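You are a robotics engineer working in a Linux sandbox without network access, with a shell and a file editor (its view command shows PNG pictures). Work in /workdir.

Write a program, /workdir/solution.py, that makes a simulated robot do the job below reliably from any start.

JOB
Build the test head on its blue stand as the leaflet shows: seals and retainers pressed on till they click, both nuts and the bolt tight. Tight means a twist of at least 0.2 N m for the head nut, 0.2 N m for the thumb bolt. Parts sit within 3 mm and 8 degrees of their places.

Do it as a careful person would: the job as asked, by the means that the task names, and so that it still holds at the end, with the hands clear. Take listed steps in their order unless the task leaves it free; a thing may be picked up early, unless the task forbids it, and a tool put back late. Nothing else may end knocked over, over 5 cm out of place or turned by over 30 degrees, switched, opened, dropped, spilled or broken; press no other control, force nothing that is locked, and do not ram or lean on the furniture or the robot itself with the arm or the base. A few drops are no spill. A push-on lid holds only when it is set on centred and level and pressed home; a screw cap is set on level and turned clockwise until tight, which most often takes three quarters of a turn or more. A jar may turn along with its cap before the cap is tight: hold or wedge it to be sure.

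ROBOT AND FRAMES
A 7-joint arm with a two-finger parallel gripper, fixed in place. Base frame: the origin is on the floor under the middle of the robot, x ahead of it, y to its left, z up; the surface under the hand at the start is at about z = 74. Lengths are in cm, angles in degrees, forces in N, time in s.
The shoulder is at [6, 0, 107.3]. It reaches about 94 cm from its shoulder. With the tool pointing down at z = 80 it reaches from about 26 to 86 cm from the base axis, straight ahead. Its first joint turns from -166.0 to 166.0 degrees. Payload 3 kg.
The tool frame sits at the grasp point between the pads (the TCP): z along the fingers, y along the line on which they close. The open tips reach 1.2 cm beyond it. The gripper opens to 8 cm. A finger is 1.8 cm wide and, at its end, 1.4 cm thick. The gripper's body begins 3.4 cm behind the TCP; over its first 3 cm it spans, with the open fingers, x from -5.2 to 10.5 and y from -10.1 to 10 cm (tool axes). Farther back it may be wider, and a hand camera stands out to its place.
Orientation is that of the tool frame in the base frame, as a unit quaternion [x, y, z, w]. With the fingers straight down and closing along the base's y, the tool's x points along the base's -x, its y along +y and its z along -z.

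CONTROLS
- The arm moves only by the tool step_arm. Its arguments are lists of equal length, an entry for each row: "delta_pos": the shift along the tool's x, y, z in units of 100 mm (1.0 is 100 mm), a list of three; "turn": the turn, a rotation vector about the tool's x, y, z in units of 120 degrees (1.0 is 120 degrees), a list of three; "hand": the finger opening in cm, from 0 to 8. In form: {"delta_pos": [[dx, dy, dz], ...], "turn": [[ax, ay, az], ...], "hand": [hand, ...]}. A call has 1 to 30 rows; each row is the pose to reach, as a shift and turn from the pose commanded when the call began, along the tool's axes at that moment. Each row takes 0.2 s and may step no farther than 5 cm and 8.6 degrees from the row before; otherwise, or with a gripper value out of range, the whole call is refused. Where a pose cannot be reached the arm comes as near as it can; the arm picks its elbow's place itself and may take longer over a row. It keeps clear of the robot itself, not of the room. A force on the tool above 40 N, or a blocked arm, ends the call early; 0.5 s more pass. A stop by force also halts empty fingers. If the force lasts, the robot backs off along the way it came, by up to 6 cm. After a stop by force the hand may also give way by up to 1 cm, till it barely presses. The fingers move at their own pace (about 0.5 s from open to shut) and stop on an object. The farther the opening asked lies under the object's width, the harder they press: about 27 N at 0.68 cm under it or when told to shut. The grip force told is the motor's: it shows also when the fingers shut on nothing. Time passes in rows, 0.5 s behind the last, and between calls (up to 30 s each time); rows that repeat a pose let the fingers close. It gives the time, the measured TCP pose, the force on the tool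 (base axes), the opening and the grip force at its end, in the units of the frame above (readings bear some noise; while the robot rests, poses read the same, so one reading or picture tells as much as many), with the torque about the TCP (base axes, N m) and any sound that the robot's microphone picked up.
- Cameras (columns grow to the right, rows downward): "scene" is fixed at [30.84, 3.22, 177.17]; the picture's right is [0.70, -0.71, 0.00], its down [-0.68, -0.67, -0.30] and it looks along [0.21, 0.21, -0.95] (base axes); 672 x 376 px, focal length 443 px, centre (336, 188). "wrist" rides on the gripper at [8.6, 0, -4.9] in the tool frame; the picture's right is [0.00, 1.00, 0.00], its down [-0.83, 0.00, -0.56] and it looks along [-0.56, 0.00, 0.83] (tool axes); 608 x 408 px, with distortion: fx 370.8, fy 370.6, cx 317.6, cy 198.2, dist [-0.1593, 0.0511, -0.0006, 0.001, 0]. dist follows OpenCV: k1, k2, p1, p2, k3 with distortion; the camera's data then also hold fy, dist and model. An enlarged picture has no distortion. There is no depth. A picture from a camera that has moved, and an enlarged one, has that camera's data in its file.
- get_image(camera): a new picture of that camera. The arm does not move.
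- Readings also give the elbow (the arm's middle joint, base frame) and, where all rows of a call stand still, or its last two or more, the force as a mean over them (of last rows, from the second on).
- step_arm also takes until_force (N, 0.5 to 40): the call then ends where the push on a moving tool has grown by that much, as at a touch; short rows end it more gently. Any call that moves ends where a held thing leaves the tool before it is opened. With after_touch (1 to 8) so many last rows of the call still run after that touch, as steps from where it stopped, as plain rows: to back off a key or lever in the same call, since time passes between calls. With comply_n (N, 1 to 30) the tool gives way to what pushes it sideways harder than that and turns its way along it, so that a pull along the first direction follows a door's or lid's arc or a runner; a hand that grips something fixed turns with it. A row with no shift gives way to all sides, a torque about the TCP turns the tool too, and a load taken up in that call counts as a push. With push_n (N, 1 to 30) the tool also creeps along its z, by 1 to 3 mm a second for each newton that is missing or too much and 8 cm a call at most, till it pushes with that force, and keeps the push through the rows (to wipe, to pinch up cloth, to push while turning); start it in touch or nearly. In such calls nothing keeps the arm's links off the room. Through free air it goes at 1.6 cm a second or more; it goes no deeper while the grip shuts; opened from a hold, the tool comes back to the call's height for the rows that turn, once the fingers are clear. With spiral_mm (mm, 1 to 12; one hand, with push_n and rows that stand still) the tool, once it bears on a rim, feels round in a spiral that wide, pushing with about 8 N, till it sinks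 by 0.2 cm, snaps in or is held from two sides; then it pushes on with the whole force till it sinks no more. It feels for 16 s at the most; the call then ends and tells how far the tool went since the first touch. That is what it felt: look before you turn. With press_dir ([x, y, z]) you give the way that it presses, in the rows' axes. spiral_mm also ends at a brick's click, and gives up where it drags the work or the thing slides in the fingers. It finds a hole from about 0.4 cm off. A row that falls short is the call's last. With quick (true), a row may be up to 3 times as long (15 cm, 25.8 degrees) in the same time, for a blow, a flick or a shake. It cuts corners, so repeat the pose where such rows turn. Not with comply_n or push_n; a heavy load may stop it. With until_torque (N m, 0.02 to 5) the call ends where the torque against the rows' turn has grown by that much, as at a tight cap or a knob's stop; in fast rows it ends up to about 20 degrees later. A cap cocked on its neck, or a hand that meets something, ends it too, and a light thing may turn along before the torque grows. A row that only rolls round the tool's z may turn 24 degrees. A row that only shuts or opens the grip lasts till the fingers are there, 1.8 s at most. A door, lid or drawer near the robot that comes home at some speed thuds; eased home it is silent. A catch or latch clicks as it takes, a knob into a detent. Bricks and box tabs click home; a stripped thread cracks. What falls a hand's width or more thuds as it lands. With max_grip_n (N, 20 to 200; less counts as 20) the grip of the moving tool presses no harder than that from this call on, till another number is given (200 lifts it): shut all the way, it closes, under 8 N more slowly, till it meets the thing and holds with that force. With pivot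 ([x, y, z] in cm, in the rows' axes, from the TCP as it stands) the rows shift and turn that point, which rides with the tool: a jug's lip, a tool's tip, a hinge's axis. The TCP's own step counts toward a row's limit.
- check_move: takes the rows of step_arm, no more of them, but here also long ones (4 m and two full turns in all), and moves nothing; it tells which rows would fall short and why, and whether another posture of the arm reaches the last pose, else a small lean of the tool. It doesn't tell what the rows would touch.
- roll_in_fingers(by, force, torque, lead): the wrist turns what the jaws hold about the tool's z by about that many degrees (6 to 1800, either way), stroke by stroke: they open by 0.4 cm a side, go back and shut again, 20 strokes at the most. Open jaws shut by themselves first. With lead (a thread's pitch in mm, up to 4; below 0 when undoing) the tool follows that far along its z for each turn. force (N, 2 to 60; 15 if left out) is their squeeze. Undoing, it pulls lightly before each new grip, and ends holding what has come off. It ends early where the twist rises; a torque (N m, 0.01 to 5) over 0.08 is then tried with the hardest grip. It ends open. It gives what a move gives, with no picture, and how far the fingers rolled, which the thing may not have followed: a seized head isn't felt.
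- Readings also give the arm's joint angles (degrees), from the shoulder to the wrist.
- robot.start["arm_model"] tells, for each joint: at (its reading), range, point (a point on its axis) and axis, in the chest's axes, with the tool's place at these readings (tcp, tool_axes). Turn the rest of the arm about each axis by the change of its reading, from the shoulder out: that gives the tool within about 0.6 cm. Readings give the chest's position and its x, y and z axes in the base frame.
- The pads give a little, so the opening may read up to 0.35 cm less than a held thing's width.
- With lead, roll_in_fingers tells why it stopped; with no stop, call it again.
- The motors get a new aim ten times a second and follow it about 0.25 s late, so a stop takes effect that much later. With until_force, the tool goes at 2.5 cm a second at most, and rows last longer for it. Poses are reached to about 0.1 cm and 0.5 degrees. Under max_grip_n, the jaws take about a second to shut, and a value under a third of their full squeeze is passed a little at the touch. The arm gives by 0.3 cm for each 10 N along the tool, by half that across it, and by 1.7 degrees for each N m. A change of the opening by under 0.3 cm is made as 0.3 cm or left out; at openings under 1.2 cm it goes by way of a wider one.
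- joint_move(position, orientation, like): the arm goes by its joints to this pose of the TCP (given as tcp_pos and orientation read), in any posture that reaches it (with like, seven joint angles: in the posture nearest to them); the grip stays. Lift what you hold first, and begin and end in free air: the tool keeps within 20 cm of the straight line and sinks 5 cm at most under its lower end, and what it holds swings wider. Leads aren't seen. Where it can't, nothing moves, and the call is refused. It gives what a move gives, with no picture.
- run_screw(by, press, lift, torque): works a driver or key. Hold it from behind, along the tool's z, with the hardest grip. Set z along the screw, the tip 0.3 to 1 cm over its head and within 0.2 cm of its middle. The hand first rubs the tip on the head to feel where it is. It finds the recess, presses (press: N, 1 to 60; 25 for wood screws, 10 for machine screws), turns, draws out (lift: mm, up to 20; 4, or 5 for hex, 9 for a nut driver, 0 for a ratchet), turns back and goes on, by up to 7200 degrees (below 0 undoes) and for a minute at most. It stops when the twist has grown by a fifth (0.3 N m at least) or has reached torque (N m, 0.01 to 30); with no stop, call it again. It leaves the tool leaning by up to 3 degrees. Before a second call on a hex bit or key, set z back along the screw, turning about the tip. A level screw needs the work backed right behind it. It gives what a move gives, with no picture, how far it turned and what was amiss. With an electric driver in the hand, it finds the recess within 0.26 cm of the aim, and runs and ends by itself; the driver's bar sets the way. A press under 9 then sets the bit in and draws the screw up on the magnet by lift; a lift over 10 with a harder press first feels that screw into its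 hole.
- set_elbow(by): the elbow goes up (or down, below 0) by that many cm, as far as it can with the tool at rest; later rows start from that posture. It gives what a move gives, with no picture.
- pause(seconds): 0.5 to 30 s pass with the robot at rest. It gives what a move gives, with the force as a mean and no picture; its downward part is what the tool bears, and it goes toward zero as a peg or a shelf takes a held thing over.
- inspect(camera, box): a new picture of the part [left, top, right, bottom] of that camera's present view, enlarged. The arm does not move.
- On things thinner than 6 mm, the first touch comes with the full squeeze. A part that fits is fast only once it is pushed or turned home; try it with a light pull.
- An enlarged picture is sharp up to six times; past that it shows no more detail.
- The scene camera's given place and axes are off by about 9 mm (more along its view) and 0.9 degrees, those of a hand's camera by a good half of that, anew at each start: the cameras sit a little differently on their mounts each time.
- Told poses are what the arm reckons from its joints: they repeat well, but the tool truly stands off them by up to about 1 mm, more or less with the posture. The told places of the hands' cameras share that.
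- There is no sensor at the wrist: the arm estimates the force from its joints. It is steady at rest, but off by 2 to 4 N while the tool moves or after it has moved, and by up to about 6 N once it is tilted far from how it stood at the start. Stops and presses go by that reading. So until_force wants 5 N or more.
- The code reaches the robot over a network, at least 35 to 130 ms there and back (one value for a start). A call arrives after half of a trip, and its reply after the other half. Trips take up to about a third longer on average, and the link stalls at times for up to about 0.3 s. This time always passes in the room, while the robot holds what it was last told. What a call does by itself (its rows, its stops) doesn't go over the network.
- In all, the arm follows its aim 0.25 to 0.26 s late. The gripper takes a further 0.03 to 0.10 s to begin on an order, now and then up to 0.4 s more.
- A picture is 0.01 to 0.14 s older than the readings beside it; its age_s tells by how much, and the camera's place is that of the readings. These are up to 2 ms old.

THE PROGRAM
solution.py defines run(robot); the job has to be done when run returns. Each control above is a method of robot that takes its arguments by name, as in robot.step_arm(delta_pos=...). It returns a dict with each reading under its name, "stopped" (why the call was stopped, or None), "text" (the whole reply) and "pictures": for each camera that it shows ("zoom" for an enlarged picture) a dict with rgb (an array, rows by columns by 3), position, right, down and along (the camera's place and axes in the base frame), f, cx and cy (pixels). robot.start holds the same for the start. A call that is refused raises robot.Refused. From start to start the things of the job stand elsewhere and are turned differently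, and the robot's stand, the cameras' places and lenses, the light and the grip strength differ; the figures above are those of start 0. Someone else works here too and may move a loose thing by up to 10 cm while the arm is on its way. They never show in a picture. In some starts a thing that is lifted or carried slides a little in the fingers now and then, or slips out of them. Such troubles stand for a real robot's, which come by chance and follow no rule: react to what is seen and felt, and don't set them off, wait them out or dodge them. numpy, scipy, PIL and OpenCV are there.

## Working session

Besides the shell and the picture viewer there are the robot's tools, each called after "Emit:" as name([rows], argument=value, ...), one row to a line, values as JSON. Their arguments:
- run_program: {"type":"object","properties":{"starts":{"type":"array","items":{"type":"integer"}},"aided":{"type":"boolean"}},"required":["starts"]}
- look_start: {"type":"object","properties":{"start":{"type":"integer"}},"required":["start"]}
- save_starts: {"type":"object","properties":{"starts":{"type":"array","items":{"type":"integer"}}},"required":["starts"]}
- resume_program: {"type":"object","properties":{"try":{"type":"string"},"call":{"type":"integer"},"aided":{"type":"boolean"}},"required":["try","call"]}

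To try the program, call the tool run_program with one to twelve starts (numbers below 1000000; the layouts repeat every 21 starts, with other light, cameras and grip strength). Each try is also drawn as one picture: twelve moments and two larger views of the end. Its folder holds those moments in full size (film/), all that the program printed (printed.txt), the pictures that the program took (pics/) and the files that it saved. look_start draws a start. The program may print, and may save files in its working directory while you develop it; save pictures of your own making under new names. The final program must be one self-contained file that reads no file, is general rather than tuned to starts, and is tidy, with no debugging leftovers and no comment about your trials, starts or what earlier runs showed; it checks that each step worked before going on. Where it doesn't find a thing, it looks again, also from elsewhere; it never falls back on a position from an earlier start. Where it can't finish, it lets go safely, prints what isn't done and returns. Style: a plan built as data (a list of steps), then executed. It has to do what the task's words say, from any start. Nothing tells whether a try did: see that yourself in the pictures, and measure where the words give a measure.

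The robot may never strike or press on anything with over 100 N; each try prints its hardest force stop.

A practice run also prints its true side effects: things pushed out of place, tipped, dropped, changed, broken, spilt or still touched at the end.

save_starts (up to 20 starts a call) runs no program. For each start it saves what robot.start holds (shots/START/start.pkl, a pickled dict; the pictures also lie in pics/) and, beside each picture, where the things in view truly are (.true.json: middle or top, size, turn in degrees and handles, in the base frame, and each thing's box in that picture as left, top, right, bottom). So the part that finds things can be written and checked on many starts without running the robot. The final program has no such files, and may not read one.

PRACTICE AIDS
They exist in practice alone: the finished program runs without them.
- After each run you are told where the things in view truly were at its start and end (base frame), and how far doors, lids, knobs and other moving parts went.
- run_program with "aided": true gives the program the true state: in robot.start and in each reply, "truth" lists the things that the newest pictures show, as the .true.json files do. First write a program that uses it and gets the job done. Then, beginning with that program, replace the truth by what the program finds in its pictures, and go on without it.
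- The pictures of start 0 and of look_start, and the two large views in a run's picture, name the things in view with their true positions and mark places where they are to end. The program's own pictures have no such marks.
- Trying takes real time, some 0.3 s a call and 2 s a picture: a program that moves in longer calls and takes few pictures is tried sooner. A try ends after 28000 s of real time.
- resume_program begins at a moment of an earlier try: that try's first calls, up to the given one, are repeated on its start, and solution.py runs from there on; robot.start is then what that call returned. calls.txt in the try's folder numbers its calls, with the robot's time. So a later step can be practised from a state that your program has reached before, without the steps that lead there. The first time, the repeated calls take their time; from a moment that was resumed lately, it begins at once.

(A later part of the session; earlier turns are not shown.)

```bash
cd /workdir; wc -l src/*; cat src/a_head.py src/b_geom.py src/c_parts.py
```

```text
    17 src/a_head.py
   229 src/b_geom.py
   210 src/c_parts.py
   201 src/d_view.py
   124 src/e_arm.py
   177 src/f_scene.py
    68 src/g_eye.py
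   154 src/h_parts_finding.py
   385 src/h_sight.py
   220 src/i_grasps.py
   388 src/j_job.py
    65 src/k_plan.py
  2238 total
"""Builds the test head on its stand, as the leaflet shows.

Lengths are in cm, angles in degrees, forces in N; poses are 4 x 4 matrices in the base frame.
Parts are found and measured by fitting their edges to wrist camera pictures; grasps and paths
are chosen with a clearance model of the hand. PLAN, at the end, lists the steps.
"""
from collections import Counter
from dataclasses import dataclass, field, replace
from functools import cached_property

import cv2
import numpy as np
from numpy.linalg import inv, norm
from scipy.optimize import least_squares
from scipy.spatial import ConvexHull
from scipy.spatial.transform import Rotation


# ---------------------------------------------------------------- poses

X, Y, Z = np.eye(3)


class Trouble(Exception):
    """A step did not work as meant."""


class Slip(Trouble):
    """What the fingers held is no longer between them as it was."""


def unit(v):
    return v / np.maximum(norm(v, axis=-1, keepdims=True), 1e-12)


def spin(rotvec):
    """Rotation matrix for a rotation vector in degrees."""
    return cv2.Rodrigues(np.radians(np.asarray(rotvec, float)))[0]


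def rotvec(rot):
    return Rotation.from_matrix(rot).as_rotvec(degrees=True)


def true_axes(rot):
    """The rotation nearest to a matrix whose entries were rounded."""
    left, _, right = np.linalg.svd(rot)
    return left @ right


def pose(at=(0, 0, 0), rot=np.eye(3)):
    out = np.eye(4)
    out[:3, :3], out[:3, 3] = rot, at
    return out


def apply(frame, points):
    return np.asarray(points, float) @ frame[:3, :3].T + frame[:3, 3]


def shifted(frame, by):
    return pose(frame[:3, 3] + by, frame[:3, :3])


def angle(a, b):
    return np.degrees(np.arctan2(norm(np.cross(a, b)), a @ b))


def swing(a, b):
    """The smallest rotation that takes direction a to direction b."""
    axis = np.cross(a, b)
    if norm(axis) < 1e-9:
        axis = np.cross(a, X if abs(a[0]) < 0.9 else Y)
    return spin(unit(axis) * angle(a, b))


def heading(v):
    return np.degrees(np.arctan2(v[1], v[0]))


def wrap(degrees):
    return (degrees + 180) % 360 - 180


def between(a, b, share):
    turn = spin(rotvec(b[:3, :3] @ a[:3, :3].T) * share)
    return pose(a[:3, 3] + (b[:3, 3] - a[:3, 3]) * share, turn @ a[:3, :3])


def spread(a, b, step):
    """Evenly spaced points inside the stretch from a to b."""
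    count = max(1, round(norm(b - a) / step))
    return a + np.outer((np.arange(count) + 0.5) / count, b - a)


# ---------------------------------------------------------------- solids

class Lathe:
    """A solid of revolution about z, from a profile of (radius, height) pairs."""

    def __init__(self, *profile, outline=False):
        self.profile, self.outline = np.array(profile, float), outline      # outline: it shows no creases
        way = unit(np.diff(self.profile, axis=0))
        sharp = np.r_[True, (way[1:] * way[:-1]).sum(1) < 0.9, True][:len(profile)]
        self.rings = self.profile[sharp & (self.profile[:, 0] > 0)]
        self.spans = np.c_[self.profile[:-1], self.profile[1:]]

    @staticmethod
    def circles(rings, step):
        counts = np.maximum(8, 2 * np.pi * rings[:, 0] / step).astype(int)
        turn = np.concatenate([(np.arange(n) + 0.5) * 2 * np.pi / n for n in counts])
        r, z = np.repeat(rings, counts, axis=0).T
        cos, sin = np.cos(turn), np.sin(turn)
        return np.c_[r * cos, r * sin, z], np.c_[-sin, cos, 0 * z]

    def edges(self, eye, step):
        """Points and tangents of the creases, and of the outline as seen from the eye."""
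        points, tangents = self.circles(self.rings, step)
        if self.outline:
            behind = ~self.hides(points, unit(points - eye), 0.1)
            points, tangents = points[behind], tangents[behind]
        found = [(points, tangents)]
        far, toward = np.hypot(*eye[:2]), np.arctan2(eye[1], eye[0])
        for r0, z0, r1, z1 in self.spans[self.spans[:, 3] - self.spans[:, 1] > step / 2]:
            radius_at_eye = r0 + (r1 - r0) * (eye[2] - z0) / (z1 - z0)
            if abs(radius_at_eye) < far:
                for turn in toward + np.array([-1, 1]) * np.arccos(radius_at_eye / far):
                    out = np.array([np.cos(turn), np.sin(turn), 0])
                    a, b = out * r0 + Z * z0, out * r1 + Z * z1
                    points = spread(a, b, step)
                    found.append((points, np.tile(unit(b - a), (len(points), 1))))
        return [np.concatenate(column) for column in zip(*found)]

    def hides(self, points, rays, slack):
        """Which rays meet the solid, farther than slack from their start."""
        r0, z0, r1, z1 = self.spans.T
        slope = (r1 - r0) / np.where(z1 == z0, 1e-9, z1 - z0)
        (px, py, pz), (dx, dy, dz) = points.T[:, :, None], rays.T[:, :, None]
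        flat, hit = z1 == z0, np.zeros(len(points), bool)
        with np.errstate(all='ignore'):
            t = (z0[flat] - pz) / dz
            r = np.hypot(px + t * dx, py + t * dy)
            hit |= ((t > slack) & ((r - r0[flat]) * (r - r1[flat]) < 0)).any(1)
            r0, z0, z1, slope = r0[~flat], z0[~flat], z1[~flat], slope[~flat]
            here, growth = r0 + slope * (pz - z0), slope * dz
            a, b = dx * dx + dy * dy - growth ** 2, px * dx + py * dy - here * growth
            root = np.sqrt(b * b - a * (px * px + py * py - here ** 2))
            for t in ((-b - root) / a, (-b + root) / a):
                z = pz + t * dz
                hit |= ((t > slack) & ((z - z0) * (z - z1) < 0)).any(1)
        return hit

    def skin(self, step):
        rings = [spread(span[:2], span[2:], step) for span in self.spans]
        return self.circles(np.concatenate(rings + [self.rings]), step)[0]

    def pieces(self):
        """Sets of points whose convex hulls cover the solid."""
        turn = np.arange(24) * np.pi / 12
        circle = np.c_[np.cos(turn), np.sin(turn), 0 * turn]
        return [np.r_[circle * r0 + Z * z0, circle * r1 + Z * z1] for r0, z0, r1, z1 in self.spans]


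class Hull:
    """A convex solid, from its corners."""

    def __init__(self, corners):
        self.corners = np.array(corners, float)
        hull = ConvexHull(self.corners)
        self.planes, self.triangles = np.unique(hull.equations.round(6), axis=0), self.corners[hull.simplices]
        self.creases = [self.corners[np.delete(hull.simplices[i], k)]
                        for i, others in enumerate(hull.neighbors) for k, j in enumerate(others)
                        if i < j and hull.equations[i, :3] @ hull.equations[j, :3] < 0.95]

    def edges(self, eye, step):
        points = [spread(a, b, step) for a, b in self.creases]
        tangents = unit(np.array([b - a for a, b in self.creases]))
        return np.concatenate(points), np.repeat(tangents, [len(p) for p in points], axis=0)

    def hides(self, points, rays, slack):
        height = points @ self.planes[:, :3].T + self.planes[:, 3]
        rate = rays @ self.planes[:, :3].T
        t = -height / np.where(rate == 0, 1e-9, rate)
        enter, leave = np.where(rate < 0, t, -np.inf).max(1), np.where(rate >= 0, t, np.inf).min(1)
        return leave > np.maximum(enter, 0) + slack

    def distances(self, points):
        """At least how far each point is outside; below 0 inside."""
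        return (points @ self.planes[:, :3].T + self.planes[:, 3]).max(1)

    def skin(self, step):
        points = [self.corners, self.edges(None, step)[0]]
        for a, b, c in self.triangles:
            for share in spread(np.zeros(1), np.ones(1), step / max(norm(b - a), norm(c - a)))[:, 0]:
                points.append(spread(a + (b - a) * share, a + (c - a) * share, step))
        return np.concatenate(points)

    def pieces(self):
        return [self.corners]


def block(xs, ys, zs):
    return Hull([(x, y, z) for x in xs for y in ys for z in zs])


class Shape:
    """Solids, each with its pose; a bare solid stands at the origin."""

    def __init__(self, *solids):
        self.solids = [s if isinstance(s, tuple) else (s, np.eye(4)) for s in solids]
        self.skins = {}

    def __add__(self, other):
        return Shape(*self.solids, *other.solids)

    def at(self, frame):
        return Shape(*[(solid, frame @ own) for solid, own in self.solids])

    def hides(self, points, eye, slack=0.04):
        rays, hidden = unit(eye - points), np.zeros(len(points), bool)
        for solid, own in self.solids:
            left = ~hidden
            hidden[left] = solid.hides(apply(inv(own), points[left]), rays[left] @ own[:3, :3], slack)
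        return hidden

    def edges(self, eye, step):
        """Points and tangents of the edges as they appear from the eye, hidden ones included."""
        found = [(solid.edges(apply(inv(own), eye), step), own) for solid, own in self.solids]
        return (np.concatenate([apply(own, points) for (points, _), own in found]),
                np.concatenate([tangents @ own[:3, :3].T for (_, tangents), own in found]))

    def skin(self, step=0.3):
        """Points that cover the surface."""
        if step not in self.skins:
            points = np.concatenate([apply(own, s.skin(step)) for s, own in self.solids])
            if len(points) > 2000:
                points = points[np.unique((points / step).round(), axis=0, return_index=True)[1]]
            self.skins[step] = points
        return self.skins[step]

    def pieces(self):
        return [apply(own, piece) for solid, own in self.solids for piece in solid.pieces()]

    def wrapping(self):
        """A box that holds the shape."""
        return block(*zip(self.skin().min(0), self.skin().max(0)))


# ---------------------------------------------------------------- the things of the job
# A part's origin is the middle of its foot, z up as it is built in. The stand's -y faces the robot.

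BENCH = 74.0
PLATE = 3.6                 # top of the stand's plate, over the bench
POCKET = 0.3                # depth of the valve pockets
STEMS = [np.array([side * 2.1, -0.9, 0]) for side in (-1, 1)]
STUDS = [np.array([side * 6.6, 0, 0]) for side in (-1, 1)]
DOWELS = [np.array([side * 1.5, 1.72, 0]) for side in (-1, 1)]
POST = np.array([0, 1.72, 0])
PEDESTALS = [np.array([-9.0, y, 0]) for y in (-8, -2)]


def slab(x, y, low, high):
    return block((-x, x), (-y, y), (low, high))


def mouth(radius, height):
    """The rim of a hole in a level face."""
    return Lathe((radius, height), (radius - 0.01, height))


def pin(radius, low, high, tip, chamfer):
    return Lathe((radius, low), (radius, high - chamfer), (tip, high), (0, high))


def each(solid, places):
    return [(solid, pose(at)) for at in places]


def valve(radius):
    return Shape(Lathe((0, 0), (radius, 0), (radius, 0.17), (0.8, 0.6), (0.5, 1.05), (0.348, 1.7), (0.348, 7.4),
                       (0.28, 7.46), (0.28, 7.64), (0.348, 7.7), (0.348, 8.89), (0.25, 9), (0, 9)))


def rocker(side):
    xs = (side * 1.65, side * 2.55)
    shaft = Lathe((0.5, 1.08), (0.5, 1.62), (0.845, 1.62), (0.845, 2.58), (0.5, 2.58), (0.5, 3.02), (0.42, 3.1),
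                  (0, 3.1))
    return [(shaft, pose(Z * 6.39, spin(Y * 90 * side))),
            Hull([(x, y, z) for x in xs for y, z in ((-3.1, 5.62), (-3.1, 6.28), (-0.6, 5.73), (-0.6, 6.96))]),
            Hull([(x, y, z) for x in xs for y, z in ((2.0, 6.2), (2.0, 6.79), (0.6, 5.73), (0.6, 6.96))]),
            (Lathe((0, 5.65), (0.22, 5.65), (0.22, 7.48), (0, 7.48)), pose((side * 2.1, 1.6, 0)))]


CORNERS = [np.array([x, y, 1]) for x in (-1, 1) for y in (-1, 1)]
STAND = Shape(
    Hull([sign * corner for sign in CORNERS for corner in
          ((10.47, 5.5, 0.26), (10.19, 5.78, 0.26), (10.47, 5.5, 1.315), (10.19, 5.78, 1.315), (10.19, 5.5, 1.595))]),
    slab(8.44, 3.56, 1.595, PLATE - 0.025),
    *each(pin(0.395, PLATE, 7.38, 0.3, 0.1), STUDS),
    *each(pin(0.46, 1.595, 1.75, 0.46, 0.01), [sign * (9.36, 4.68, 0) for sign in CORNERS]),
    (mouth(1.74, PLATE), pose(STEMS[0])), (mouth(1.49, PLATE), pose(STEMS[1])))
BOARD_PEGS = Shape((Lathe((0.9, 0.8), (0.9, 5.78), (0.44, 5.78), (0.44, 4.8)), pose((8.6, 7.1, 0))),
                   *each(pin(0.3, 0.8, 1.55, 0.18, 0.2), [(-3, 7.5, 0), (0, 7.5, 0)]))
BOARD = BOARD_PEGS + Shape(slab(12.48, 11.48, 0, 0.8), *each(Lathe((0.9, 0.8), (0.9, 1.5), (0, 1.5)), PEDESTALS))
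LEAFLET = Shape(Hull([(x, y, z) for x in (-21.1, 21.1) for y, z in ((0, 0), (0.2, 0), (14.4, 26.6), (14.5, 26.4))]))

HEAD = Shape(
    slab(4.58, 2.75, 0, 3.6), (mouth(0.545, 3.6), pose(POST)),
    *[block((side * 4.58, side * 8.06), (-1.46, 1.46), (0, 2.06)) for side in (-1, 1)],
    *each(mouth(0.455, 2.06), STUDS), *each(pin(0.3, 3.6, 4.52, 0.185, 0.2), DOWELS),
    *each(Lathe((0.575, 3.6), (0.575, 4.72), (0.515, 4.78), (0.39, 4.78), (0.39, 3.8)), STEMS))
NUT = Shape(Lathe((0.435, 0), (0.855, 0), (0.855, 0.5), (1.3, 0.5), (1.3, 1.39), (1.24, 1.45), (0.535, 1.45),
                  (0.435, 1.34), (0.435, 0)))
SEAT = Shape(Lathe((0.62, 0), (1.348, 0), (1.348, 0.3), (1.293, 0.355), (0.84, 0.355), (0.84, 0.58), (0.76, 0.66),
                   (0.67, 0.66), (0.62, 0.61), (0.62, 0)))
SEAL = Shape(Lathe((0.66, 0), (0.775, 0), (0.775, 0.42), (0.725, 0.485), (0.775, 0.55), (0.775, 0.94),
                   (0.675, 1.045), (0.49, 1.045), (0.39, 0.945), (0.39, 0.55), (0.5, 0.45), (0.61, 0.45),
                   (0.61, 0.05), (0.66, 0)))
SPRING = Shape(Lathe((0.92, 0), (1.12, 0), (1.19, 0.1), (1.19, 3.1), (1.12, 3.2), (0.92, 3.2), (0.92, 0)))
SPRING_OUTLINE = Shape(Lathe((0, 0), (1.12, 0), (1.19, 0.1), (1.19, 3.1), (1.12, 3.2), (0, 3.2), outline=True))
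RETAINER = Shape(Lathe((0.41, 0), (0.8, 0), (0.8, 0.38), (1.247, 0.38), (1.247, 0.945), (1.19, 1), (0.576, 1),
                       (0.576, 1.005), (0.41, 1.005), (0.41, 0)))
CAP = Shape(Lathe((0, 0.6), (0.39, 0.6), (0.39, 0.1), (0.495, 0), (0.62, 0), (0.65, 0.03), (0.65, 0.55), (0.6, 0.605),
                  (0.65, 0.66), (0.65, 0.915), (0.554, 1.02), (0, 1.02)))
CARRIER = Shape(slab(2.17, 0.97, 0, 1.07), slab(1.08, 0.975, 1.07, 7.38), mouth(0.655, 7.383),
                *each(mouth(0.33, 1.07), [(-1.5, 0, 0), (1.5, 0, 0)]), *rocker(-1), *rocker(1))
BOLT = Shape(Lathe((0, 0), (0.27, 0), (0.39, 0.15), (0.39, 8.13), (0.69, 8.13), (0.775, 8.21), (0.775, 8.82),
                   (1.2, 8.82), (1.28, 8.9), (1.28, 9.82), (1.2, 9.9), (0, 9.9)))


@dataclass(eq=False)
class Grip:
    """The pads close on the line from a to b, along across; on a round part, from any side."""
    a: np.ndarray
    b: np.ndarray
    width: float
    across: np.ndarray = None


def band(low, high, width, across=None):
    return Grip(Z * low, Z * high, width, across)


def faces(height):
    """A grip on the two ends of a round part."""
    return Grip(Z * height / 2, Z * height / 2, height, Z)


@dataclass(eq=False)
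class Kind:
    name: str
    shape: Shape
    count: int = 1
    colour: str = ''
    leans: tuple = ()       # the leans at which it may come to rest
    steady: tuple = 1e-6    # it falls back on its foot from this lean; or from these, along x and y
    tips: float = 0.0       # how high over its foot the finger tips end when it is built in
    grips: tuple = ()       # the first is the one it is built in with
    core: float = None      # how high over its foot it looks thickest, if not in the middle
    shank: str = ''         # the colour of a long part away from where it is thickest
    slant: float = 0.0      # how far the fingers may slant from its axis when it is built in
    decks: tuple = ()       # its level tops: middle x and y, half sizes, height

    @property
    def round(self):
        return len(self.shape.solids) == 1

    @cached_property
    def middle(self):
        return (self.shape.skin().min(0) + self.shape.skin().max(0)) / 2

    @cached_property
    def size(self):
        return np.ptp(self.shape.skin(), axis=0).max()

    @property
    def least(self):
        """The score from which a fit counts as a sighting."""
        return 0.35 if self.size < 4 else 0.28

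    @property
    def thickest(self):
        return self.middle if self.core is None else Z * self.core

    def tipping(self, ups):
        """How near it is to tipping over with these of its directions upward; below 1 it comes to stand."""
        leans = np.degrees(np.arccos(np.clip(abs(ups[..., 2]) if self is SPRINGS else ups[..., 2], -1, 1)))
        return (leans + 0.01) * norm(unit(ups[..., :2] + 1e-9) / self.steady, axis=-1)


STANDS = Kind('stand', STAND, decks=((0, 0, 10.4, 5.7, 1.6), (0, 0, 8.5, 3.6, PLATE)))
BOARDS = Kind('kitting board', BOARD, decks=((0, 0, 12.5, 11.5, 0.8), *[(*at[:2], 0.7, 0.7, 1.5) for at in PEDESTALS]))
LEAFLETS = Kind('leaflet', LEAFLET)
ANY = (0, 22, 45, 65, 90, 120, 152, 180)
INTAKE = Kind('intake valve', valve(1.6), 1, 'steel', (0, 92, 98), 22, 7.3, (band(3, 8.9, 0.7),), 0.3, 'steel')
EXHAUST = Kind('exhaust valve', valve(1.35), 1, 'black', (0, 91, 97), 20, 7.3, (band(3, 8.9, 0.7),), 0.3, 'black')
HEADS = Kind('cylinder head', HEAD, 1, 'steel', (0,), 15, 2.8, (band(0.5, 3.55, 5.6, Y),),
             decks=((0, 0, 8.1, 1.5, 2.0), (0, 0, 4.6, 2.8, 3.6)))
NUTS = Kind('head nut', NUT, 2, 'brass', ANY, 30, 0.7, (band(0.5, 1.4, 2.62), faces(1.45)))
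SEATS = Kind('spring seat', SEAT, 2, 'brass', ANY, 70, 0.0, (band(0, 0.33, 2.7),))
SEALS = Kind('stem seal', SEAL, 2, 'green', ANY, 35, 0.45, (band(0, 0.95, 1.55), faces(1.045)))
SPRINGS = Kind('valve spring', SPRING, 2, 'red', (0, 25, 70, 90), 22, 1.7, (band(0.2, 3.0, 2.38), faces(3.2)))
RETAINERS = Kind('spring retainer', RETAINER, 2, 'black', ANY, 30, 0.42, (band(0.38, 0.96, 2.5),))
CAPS = Kind('lash cap', CAP, 2, 'steel', ANY, 32, 0.3, (band(0, 0.92, 1.3), faces(1.02)))
CARRIERS = Kind('rocker carrier', CARRIER, 1, 'orange', (0, 72, 82, 98), (18, 9), 5.8,
                (band(1.5, 7.3, 1.95, Y), band(1.5, 5.2, 2.16, X), band(6.0, 6.8, 6.2, X)))
BOLTS = Kind('thumb bolt', BOLT, 1, 'black', (84, 90, 180), tips=8.9,
             grips=(band(8.85, 9.87, 2.6), band(1, 8, 0.78)), core=9.3, shank='steel', slant=52)


@dataclass(eq=False)
class Thing:
    kind: Kind
    pose: np.ndarray
    loose: bool = True
    score: float = 0.0      # how well it matched the picture it was found in
    failures: int = 0       # how often the hand has gone for it
    eyes: list = field(default_factory=list)    # from where it has been examined

    @property
    def shape(self):
        return self.kind.shape.at(self.pose)

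    @property
    def skin(self):
        return apply(self.pose, self.kind.shape.skin(0.8 if self.kind.shape is LEAFLET else 0.3))

    @property
    def middle(self):
        return apply(self.pose, self.kind.middle)

    @property
    def merit(self):
        """Its score for comparing it with other kinds; a long part is not easily mistaken."""
        return self.score + 0.1 * (self.kind.size > 4)

    @property
    def lean(self):
        return angle(self.pose[:3, 2], Z)


# The hand in tool axes; a finger has the face of its pad at y = 0.
TIP = 1.2
FINGER = Shape(block((-0.9, 0.9), (0, 1.45), (-0.55, TIP)),
               Hull([(x, y, z) for x in (-1, 1) for y, z in
                     ((0.1, -0.55), (1.5, 0), (2.7, -2.2), (2.7, -3.4), (0.1, -3.4))]))
BODY = Shape(Hull([sign * corner for sign in CORNERS for corner in
                   ((1.95, 10.2, -3.35), (2.25, 10.3, -4.2), (2.25, 10.3, -10))]),
             slab(3.3, 3.3, -10, -5), slab(6, 6, -30, -10), block((-5.4, -2.2), (-2.05, 2.05), (-10, -4.4)),
             block((2.2, 10.9), (-1.5, 1.5), (-10, -7.1)),
             Hull([(x, y, z) for y in (-1.5, 1.5) for x, z in ((6.3, -7.1), (9.75, -4.75), (10.9, -6.3), (10.9, -7.1))]))
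MOUNT = pose((8.6, 0, -4.9), spin(Y * -34.25) @ spin(Z * 90))


def fingers(gap):
    return FINGER.at(pose(Y * gap / 2)) + FINGER.at(pose(-Y * gap / 2, spin(Z * 180)))
```

```bash
cd /workdir; cat src/j_job.py
```

```text
# ---------------------------------------------------------------- the job

@dataclass(frozen=True, eq=False)
class Place:
    """Where a part belongs."""
    name: str
    kind: Kind
    base: Kind              # what it is built onto
    at: np.ndarray          # its foot, in the axes of that
    entry: float            # how high over its place it is clear of what it slides onto
    short: float = 0.0      # how high over its place it is let go
    rests: float = 0.0      # how high over its place it stays till it is pressed or screwed home
    apart: float = 1.0      # how high over its entry it is measured, so that it stands out from what is behind it
    until: Kind = None      # it can be knocked off till a part of this kind is in


class Job:
    def __init__(self, robot):
        self.arm, self.scene = Arm(robot), Scene()
        self.mover, self.planner = Mover(self.arm, self.scene), Planner(self.arm, self.scene)
        self.sight = Sight(self.arm, self.scene, self.mover)
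        self.held = None        # the part in the fingers, with its pose in tool axes
        self.built = {}         # the parts that are in, by their places
        self.done = []
        self.tried = {}         # how many snaps had been heard when a part was last taken for each place

    # taking and setting down

    def approach(self, part, plan):
        """Brings the hand over a part for the grasp that plan gives, once the part is measured from there."""
        grasp = plan(part)
        for _ in range(4):
            if not grasp:
                break
            self.mover.go(grasp.tool @ HOVER, opening=grasp.opening)
            if not self.sight.measure(part, part.kind.least - 0.08):
                break
            grasp = plan(part)
            if grasp:
                step = offset(grasp.tool @ HOVER, self.arm.tool)
                if norm(step[:3]) < 1.6 and norm(step[3:]) < np.radians(16):
                    return grasp
        return None

    def take(self, part, grasp):
        arm, tool = self.arm, grasp.tool
        arm.opening = grasp.opening
        arm.follow([tool @ HOVER, tool @ pose(-Z * 2.5)], 1.5)
        arm.follow([tool], 0.5, until_force=10)
        trace('at grasp', offset(arm.tool, tool)[:3], arm.force, 'tilt %.0f' % angle(tool[:3, 2], -Z), grasp.tilt)
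        if norm(arm.tool[:3, 3] - tool[:3, 3]) > 0.35:
            raise Trouble(f'the fingers met something on their way to the {part.kind.name}')
        arm.grip(0)
        trace('gripped', part.kind.name, arm.gap, arm.force)
        if not -0.45 < arm.gap - grasp.grip.width < 0.3 + grasp.grip.width / 20:
            if arm.gap < 0.2:
                self.sight.miss(part)
            arm.grip(grasp.opening)
            raise Trouble(f'the fingers did not close on the {part.kind.name} as meant')
        self.scene.remove(part)
        self.held = Thing(part.kind, squared(inv(arm.tool) @ part.pose, grasp.grip), score=part.score)
        arm.holding = arm.gap
        over = self.scene.assembly()
        tops = [thing.skin[norm(thing.skin[:, :2] - part.middle[:2], axis=1) < part.kind.size / 2, 2] for thing in over]
        rise = np.concatenate(tops + [part.pose[2:3, 3]]).max() - part.skin[:, 2].min()
        arm.follow([shifted(arm.tool, Z * 1), shifted(arm.tool, Z * (2.5 + max(0, rise)))], 1)

    def let_go(self, opening):
        arm, part = self.arm, self.held
        part.pose, self.held, arm.holding = arm.tool @ part.pose, None, None
        self.scene.things.append(part)
        arm.grip(opening)
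        return part

    def set_down(self, tilt):
        """Puts the held part on a free place of the bench, with the hand at this tilt."""
        arm, width = self.arm, self.arm.gap
        tool = self.planner.setting_down(self.held, tilt, min(OPEN, width + 1.6))
        self.mover.go(shifted(tool, Z * 2.5), self.held)
        arm.follow([shifted(tool, Z * 1)], 1)
        arm.follow([shifted(tool, -Z * 0.08)], 0.25, until_force=7)
        part = self.let_go(width + 0.5)
        trace('set down', part.kind.name, part.middle, 'lean %.0f' % part.lean, arm.force)
        arm.rows([np.eye(4)] * 3)
        arm.grip(width + 1.6)
        arm.follow([arm.tool @ HOVER], 1.2)
        if part.kind is SPRINGS and part.lean > 90:
            part.pose = part.pose @ pose(2 * part.kind.middle, spin(X * 180))
        if part.kind.tipping(part.pose[2, :3]) < 1:
            part.pose = pose((*part.pose[:2, 3], BENCH), swing(part.pose[:3, 2], Z) @ part.pose[:3, :3])

    def shift(self, part):
        """Sets a part down elsewhere, as nearly upright as can be; tells whether there was a way to."""
        grasp = self.approach(part, self.planner.moving_grasp)
        if grasp:
            self.take(part, grasp)
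            self.set_down(grasp.tilt)
        return bool(grasp)

    def choose(self, kind):
        """The loose part of this kind to use next: one that is left on the stand, or else a handy one."""
        def awkward(part):
            on_stand = (abs(apply(inv(self.scene.stand.pose), part.middle)[:2]) < (8.5, 3.6)).all()
            return (-2 * on_stand + 12 * max(0, 0.55 - part.score) + part.lean / 180 + part.failures
                    + max(0, norm(part.middle[:2]) - 75) / 20)

        self.sight.search(kind)
        return min(self.scene.loose(kind), key=awkward)

    def fetch(self, kind):
        """Takes a part of this kind as it is built in; first turns it, or clears the way to it, if need be."""
        planner = self.planner
        for _ in range(10):
            part = self.choose(kind)
            if not self.sight.examine(part):
                continue
            part.failures += 1
            grasp = self.approach(part, planner.building_grasp)
            if grasp:
                return self.take(part, grasp)
            if part in self.scene.things and not self.shift(part) and part in self.scene.things:
                blocker = planner.blocker(part)
                trace('blocker', blocker and blocker.kind.name)
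                if blocker and self.sight.examine(blocker):
                    self.shift(blocker)
        raise Trouble(f'no {kind.name} could be taken')

    def secure(self, _):
        """Lays the bolt on a free place of the bench if it lies on an edge, from where it could roll away."""
        part = self.choose(BOLTS)
        if not self.sight.examine(part):
            raise Trouble('the thumb bolt is not where it was seen')
        under = self.scene.floor(around(apply(part.pose, [Z * 0, BOLTS.thickest]), 1.5))
        trace('secure', part.lean, under - BENCH)
        if np.ptp(under) > 0.1:
            self.shift(part)

    # building in

    def target(self, place):
        base = next(thing for thing in self.scene.assembly() if thing.kind is place.base)
        return base.pose @ pose(place.at)

    def over(self, target):
        """The tool pose, turned as little as can be, at which the held part is at the target."""
        now = self.arm.tool @ self.held.pose
        if self.held.kind.round:
            target = pose(target[:3, 3], swing(now[:3, 2], target[:3, 2]) @ now[:3, :3])
        return target @ inv(self.held.pose)

    def bring(self, place, rise):
        """Carries the held part to stand this high over its place."""
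        part, target = self.held, self.target(place)
        yaws = np.arange(0, 360, 10) if part.kind.round else [0]
        tools = [target @ pose(Z * (place.short + 0.25), spin(Z * yaw)) @ inv(part.pose) for yaw in yaws]
        way = pose(part.pose[:3, 2] * (rise - place.short - 0.25))
        hands = [BODY + fingers(self.arm.gap + more) for more in (0.7, 0.4)]
        _, i, k = self.planner.best(tools, 0, hands, Obstacles(self.scene), way)
        if i is None:
            raise Trouble(f'there is no room for the hand at the {place.name}')
        self.mover.go(tools[i] @ way, part)
        return (0.7, 0.4)[k]

    def sight_in(self, place):
        """Measures the held part and then its place, in one picture if that serves; gives the place's pose."""
        part, sight, target = self.held, self.sight, self.target(place)
        if part.kind is BOLTS:
            score = sight.measure_bolt(part)
            self.arm.follow([self.over(shifted(target, Z * (place.entry + 1)))], 1)
            view = sight.close_view(around(target[:3, 3] + Z * place.entry, 2), 0.9)
        else:
            skin = apply(self.arm.tool @ part.pose, part.kind.shape.skin())
            view = sight.close_view(np.r_[skin, around(target[:3, 3], 2.5)], 0.9)
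            view.screen = view.hand
            score = sight.measure_held(part, view)
        if score < 0.25:
            raise Trouble(f'the {part.kind.name} is not seen as it should sit in the fingers')
        view.screen = view.hand + part.kind.shape.at(view.tool @ part.pose)
        return sight.drift(view, target[:3, 3] + Z * place.entry * (part.kind is BOLTS)) @ target

    def lower(self, place, target):
        """Lowers the held part as far as it is carried; tells whether it got there."""
        arm = self.arm

        def left():
            return (arm.tool @ self.held.pose)[2, 3] - target[2, 3] - place.short

        arm.follow([self.over(shifted(target, Z * (place.entry + 0.5)))], 1)
        for _ in range(3):
            arm.follow([self.over(shifted(target, Z * (place.short - 0.15)))], 0.3, until_force=10)
            trace('down', apply(inv(target), (arm.tool @ self.held.pose)[:3, 3]), arm.force)
            if left() < 0.17 or norm(arm.force[:2]) < 4:
                break
            target = shifted(target, np.r_[arm.force[:2] * 0.012, 0])
        if left() >= 0.17 and place.kind.size < 4:
            arm.rows([np.eye(4)] * 5, push_n=9, spiral_mm=3, press_dir=(-arm.tool[2, :3]).tolist())
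            trace('felt', apply(inv(target), (arm.tool @ self.held.pose)[:3, 3]), arm.force)
        return left() < 0.17

    def sits(self, place, part=None):
        """Looks whether a part sits at its place, from several sides if need be; notes it as built in if so."""
        scene, sight, kind, target = self.scene, self.sight, place.kind, self.target(place)
        heights = np.r_[place.rests, np.arange(0, place.entry + 0.3, 0.3)]
        stand_in, best = Thing(kind, shifted(target, Z * place.rests)), Fit(target)
        leeway, most_lean = (0.4, 3.5) if kind.shank else (0.2, 5)
        scene.remove(part)
        for look in range(3):
            if look or not part or kind is SPRINGS:
                scene.things.append(stand_in)
                try:
                    sight.face(stand_in, 17 + kind.size / 2)
                finally:
                    scene.remove(stand_in)
            fit = sight.on_axis(kind, target, heights)
            away = apply(inv(target), fit.pose[:3, 3])
            if (fit.score > 0.52 and norm(away[:2]) < 0.25 and -leeway < away[2] < place.rests + leeway
                    and angle(fit.pose[:3, 2], Z) < most_lean):
                exact = fit.pose if place.base is STANDS else target
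                at = (*exact[:2, 3], target[2, 3] + np.clip(away[2], 0, place.rests))
                self.built[place] = scene.add(kind, pose(at, spin(Z * heading(exact[:3, 0]))), loose=False)
                return True
            best = fit if fit.score > best.score else best
        if best.score > 0.52:
            scene.things.append(Thing(kind, best.pose, score=best.score))
        sight.hint = target[:3, 3] if part else sight.hint
        return False

    def put(self, place):
        """Fetches a part and sets it into its place."""
        arm = self.arm
        if place in self.tried and self.sits(place):
            return
        self.tried.pop(place, None)
        self.fetch(place.kind)
        self.tried[place] = arm.snaps
        rise = place.entry + place.apart
        more = self.bring(place, rise)
        for _ in range(3):
            if self.lower(place, self.sight_in(place)):
                break
            arm.follow([shifted(arm.tool, Z * (self.target(place)[2, 3] + rise - (arm.tool @ self.held.pose)[2, 3]))], 1)
        else:
            raise Trouble(f'the {place.kind.name} does not go down')
        part = self.let_go(arm.gap + more)
        arm.follow([arm.tool @ pose(-Z * 1.5), arm.tool @ pose(-Z * 4)], 1)
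        if not self.sits(place, part):
            raise Trouble(f'the {place.kind.name} does not sit in its place')

    def above(self, part, height, gap, rolls=(0,)):
        """Brings the tool over a built-in part, to stand on its axis with the finger tips at this height."""
        target = pose((*part.pose[:2, 3], part.pose[2, 3] + height + TIP))
        tools = [target @ pose(rot=upright(heading(self.scene.stand.pose[:3, 0]) + yaw)) for yaw in range(0, 360, 10)]
        hand = sum(((BODY + fingers(gap)).at(pose(rot=spin(Z * roll))) for roll in rolls), Shape())
        i = self.planner.best(tools, 0, [hand], Obstacles(self.scene, part), pose(-Z * 3))[1]
        if i is None:
            raise Trouble(f'there is no room for the hand over the {part.kind.name}')
        self.mover.go(tools[i] @ pose(-Z * 3.5), opening=max(gap, 2.0))
        view = self.sight.close_view(around(part.middle, 2.5), 0.9)
        view.screen = view.hand
        return self.sight.drift(view, part.middle) @ tools[i]

    def press(self, place):
        """Pushes a part down, with the fingers nearly shut round the valve stem, till it clicks."""
        arm, part = self.arm, self.built[place]
        if arm.snaps == self.tried[place]:
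            tool = self.above(part, 2 * part.kind.middle[2], 1.1)
            arm.follow([shifted(tool, Z * 0.8)], 1)
            arm.grip(0.95)
            arm.follow([shifted(tool, -Z * 0.5)], 0.2, until_force=6)
            for force in (14, 24, 30, 30):
                if arm.snaps == self.tried[place]:
                    arm.rows([np.eye(4)] * 8, push_n=force)
                    trace('push', force, '%.2f' % (arm.tool[2, 3] - tool[2, 3]), arm.force)
            arm.follow([shifted(arm.tool, Z * 0.6)], 1)
            arm.grip(2)
            arm.follow([shifted(arm.tool, Z * 3.5)], 2)
        if arm.snaps == self.tried[place]:
            raise Trouble(f'the {place.kind.name} has not clicked')
        part.pose = self.target(place)

    def strokes(self, opening):
        """Three short clockwise strokes with the hardest grip; the fingers go back open before each."""
        stroke = ((-1, opening), (-2, opening), (-2, opening), (-2, 0), (-2, 0), (-1, 0), (0, 0), (0, 0),
                  (0, opening), (0, opening)) * 3
        reply = self.arm.rows([pose(rot=spin(Z * STROKE * roll)) for roll, _ in stroke], [gap for _, gap in stroke])
        if reply['stopped']:
            raise Trouble(f'the turning was stopped ({reply["stopped"]})')

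    def resists(self, part, opening):
        """One slow stroke; tells whether the part bore the twist that counts as tight."""
        arm, end = self.arm, self.arm.tool
        arm.follow([end @ pose(rot=spin(-Z * 2 * STROKE)), end @ pose(rot=spin(Z * (4 - 2 * STROKE)))])
        arm.grip(0)
        gripped = abs(arm.gap - part.kind.grips[0].width) < 0.4
        tight = arm.rows([pose(rot=spin(Z * roll)) for roll in range(2, 2 * STROKE - 3, 2)], until_torque=TIGHT)['stopped']
        trace('resists', gripped, arm.gap, tight)
        arm.grip(opening)
        arm.follow([end])
        return gripped and 'torque' in str(tight)

    def tighten(self, place):
        """Screws a part down till it is at its place and bears a hard twist."""
        arm, part, kind, target = self.arm, self.built[place], place.kind, self.target(place)
        opening, tips = kind.grips[0].width + 0.45, kind.grips[0].a[2] + (0.3 if kind is NUTS else 0)
        tool = self.above(part, tips, opening, (-STROKE, STROKE))
        arm.grip(opening)
        axis, heights = tool[:2, 3], []
        for _ in range(14):
            home = pose((*axis, part.pose[2, 3] + tips + TIP), tool[:3, :3] @ spin(Z * STROKE))
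            if arm.follow([home], 0.6, until_force=12)['stopped'] and arm.tool[2, 3] > home[2, 3] + 0.3:
                raise Trouble(f'the fingers do not get round the {kind.name}')
            for _ in range(int(np.clip(heights[-1] / 0.05, 2, 5)) if heights else 0):
                self.strokes(opening)
            height = self.sight.height(part, axis, tips - 1.5)
            if height is None:
                raise Trouble(f'the {kind.name} is not seen between the fingers')
            heights.append(np.clip(height - target[2, 3], 0, place.rests + 0.2))
            part.pose[2, 3] = target[2, 3] + heights[-1]
            trace('screw %.3f' % (height - target[2, 3]), arm.force, check(kind, part.pose))
            if len(heights) > 1 and heights[-1] < 0.2 and heights[-2] - heights[-1] < 0.07 and self.resists(part, opening):
                break
        else:
            raise Trouble(f'the {kind.name} does not get tight')
        for _ in range(2):
            self.strokes(opening)
        arm.follow([shifted(arm.tool, Z * 4)], 1.5)
        part.pose = target

    def align(self, place):
        """Measures a part that others are built onto, from two sides."""
        part, sight, weight = self.built[place], self.sight, stiffness((0.2, 0.2, 0.02), (0.05, 0.05, 2))
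        for _ in range(2):
            sight.face(part, 22)
            view = sight.close_view(part.skin, 2, part, self.scene.stand)
            fit = view.fit(part.kind.shape, part.pose, weight, reach=0.2)
            trace('align', '%.2f' % fit.score, offset(fit.pose, part.pose)[:3], np.degrees(offset(fit.pose, part.pose)[5]), check(part.kind, fit.pose))
            part.pose, weight = fit.pose, weight + inv(inv(fit.weight + stiffness(5, 10)) + inv(stiffness(0.04, 0.1)))
        for other in self.scene.assembly():
            if other.kind in (INTAKE, EXHAUST):
                stem = apply(part.pose, STEMS[other.kind is EXHAUST])
                other.pose = pose((*stem[:2], other.pose[2, 3]))

    # getting ready, and getting out of trouble

    def prepare(self, _):
        self.sight.set_up()
        self.sight.survey()
        trace('survey', sorted(p.kind.name.split()[-1] + ' %.2f' % p.score for p in self.scene.loose()))

    def withdraw(self, _=None):
        """Lifts the hand clear of everything."""
        arm = self.arm
        if not self.held:
            arm.grip(max(arm.opening, arm.gap + 0.4, 1.3))
        arm.follow([arm.tool @ pose(-Z * 2), shifted(arm.tool @ pose(-Z * 4), Z * max(2, BENCH + 20 - arm.tool[2, 3]))], 2)

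    def recover(self):
        """Brings the hand to where it is empty and free."""
        arm = self.arm
        for _ in range(3):
            try:
                if self.held and arm.gap < 0.15:
                    self.sight.hint, self.held, arm.holding = (arm.tool @ self.held.pose)[:3, 3], None, None
                arm.holding = arm.gap if self.held else None
                self.withdraw()
                if self.held:
                    part = replace(self.held, pose=arm.tool @ self.held.pose)
                    self.set_down(releases(part, arm.tool[None], arm.gap + 1)[0][0])
                return
            except Trouble as trouble:
                print(f'while recovering: {trouble}')

    def knocked_off(self, current):
        """Looks again at the part being worked on and at those that stand free; gives the places now empty."""
        kinds, empty = [place.kind for place in self.built], []
        for place, part in list(self.built.items()):
            if place is current or (place.until and place.until not in kinds):
                self.scene.remove(self.built.pop(place))
                try:
                    if not self.sits(place):
                        self.sight.hint = part.middle
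                        empty.append(place)
                except Trouble:
                    self.built[place] = part
                    self.scene.things.append(part)
        return empty
```

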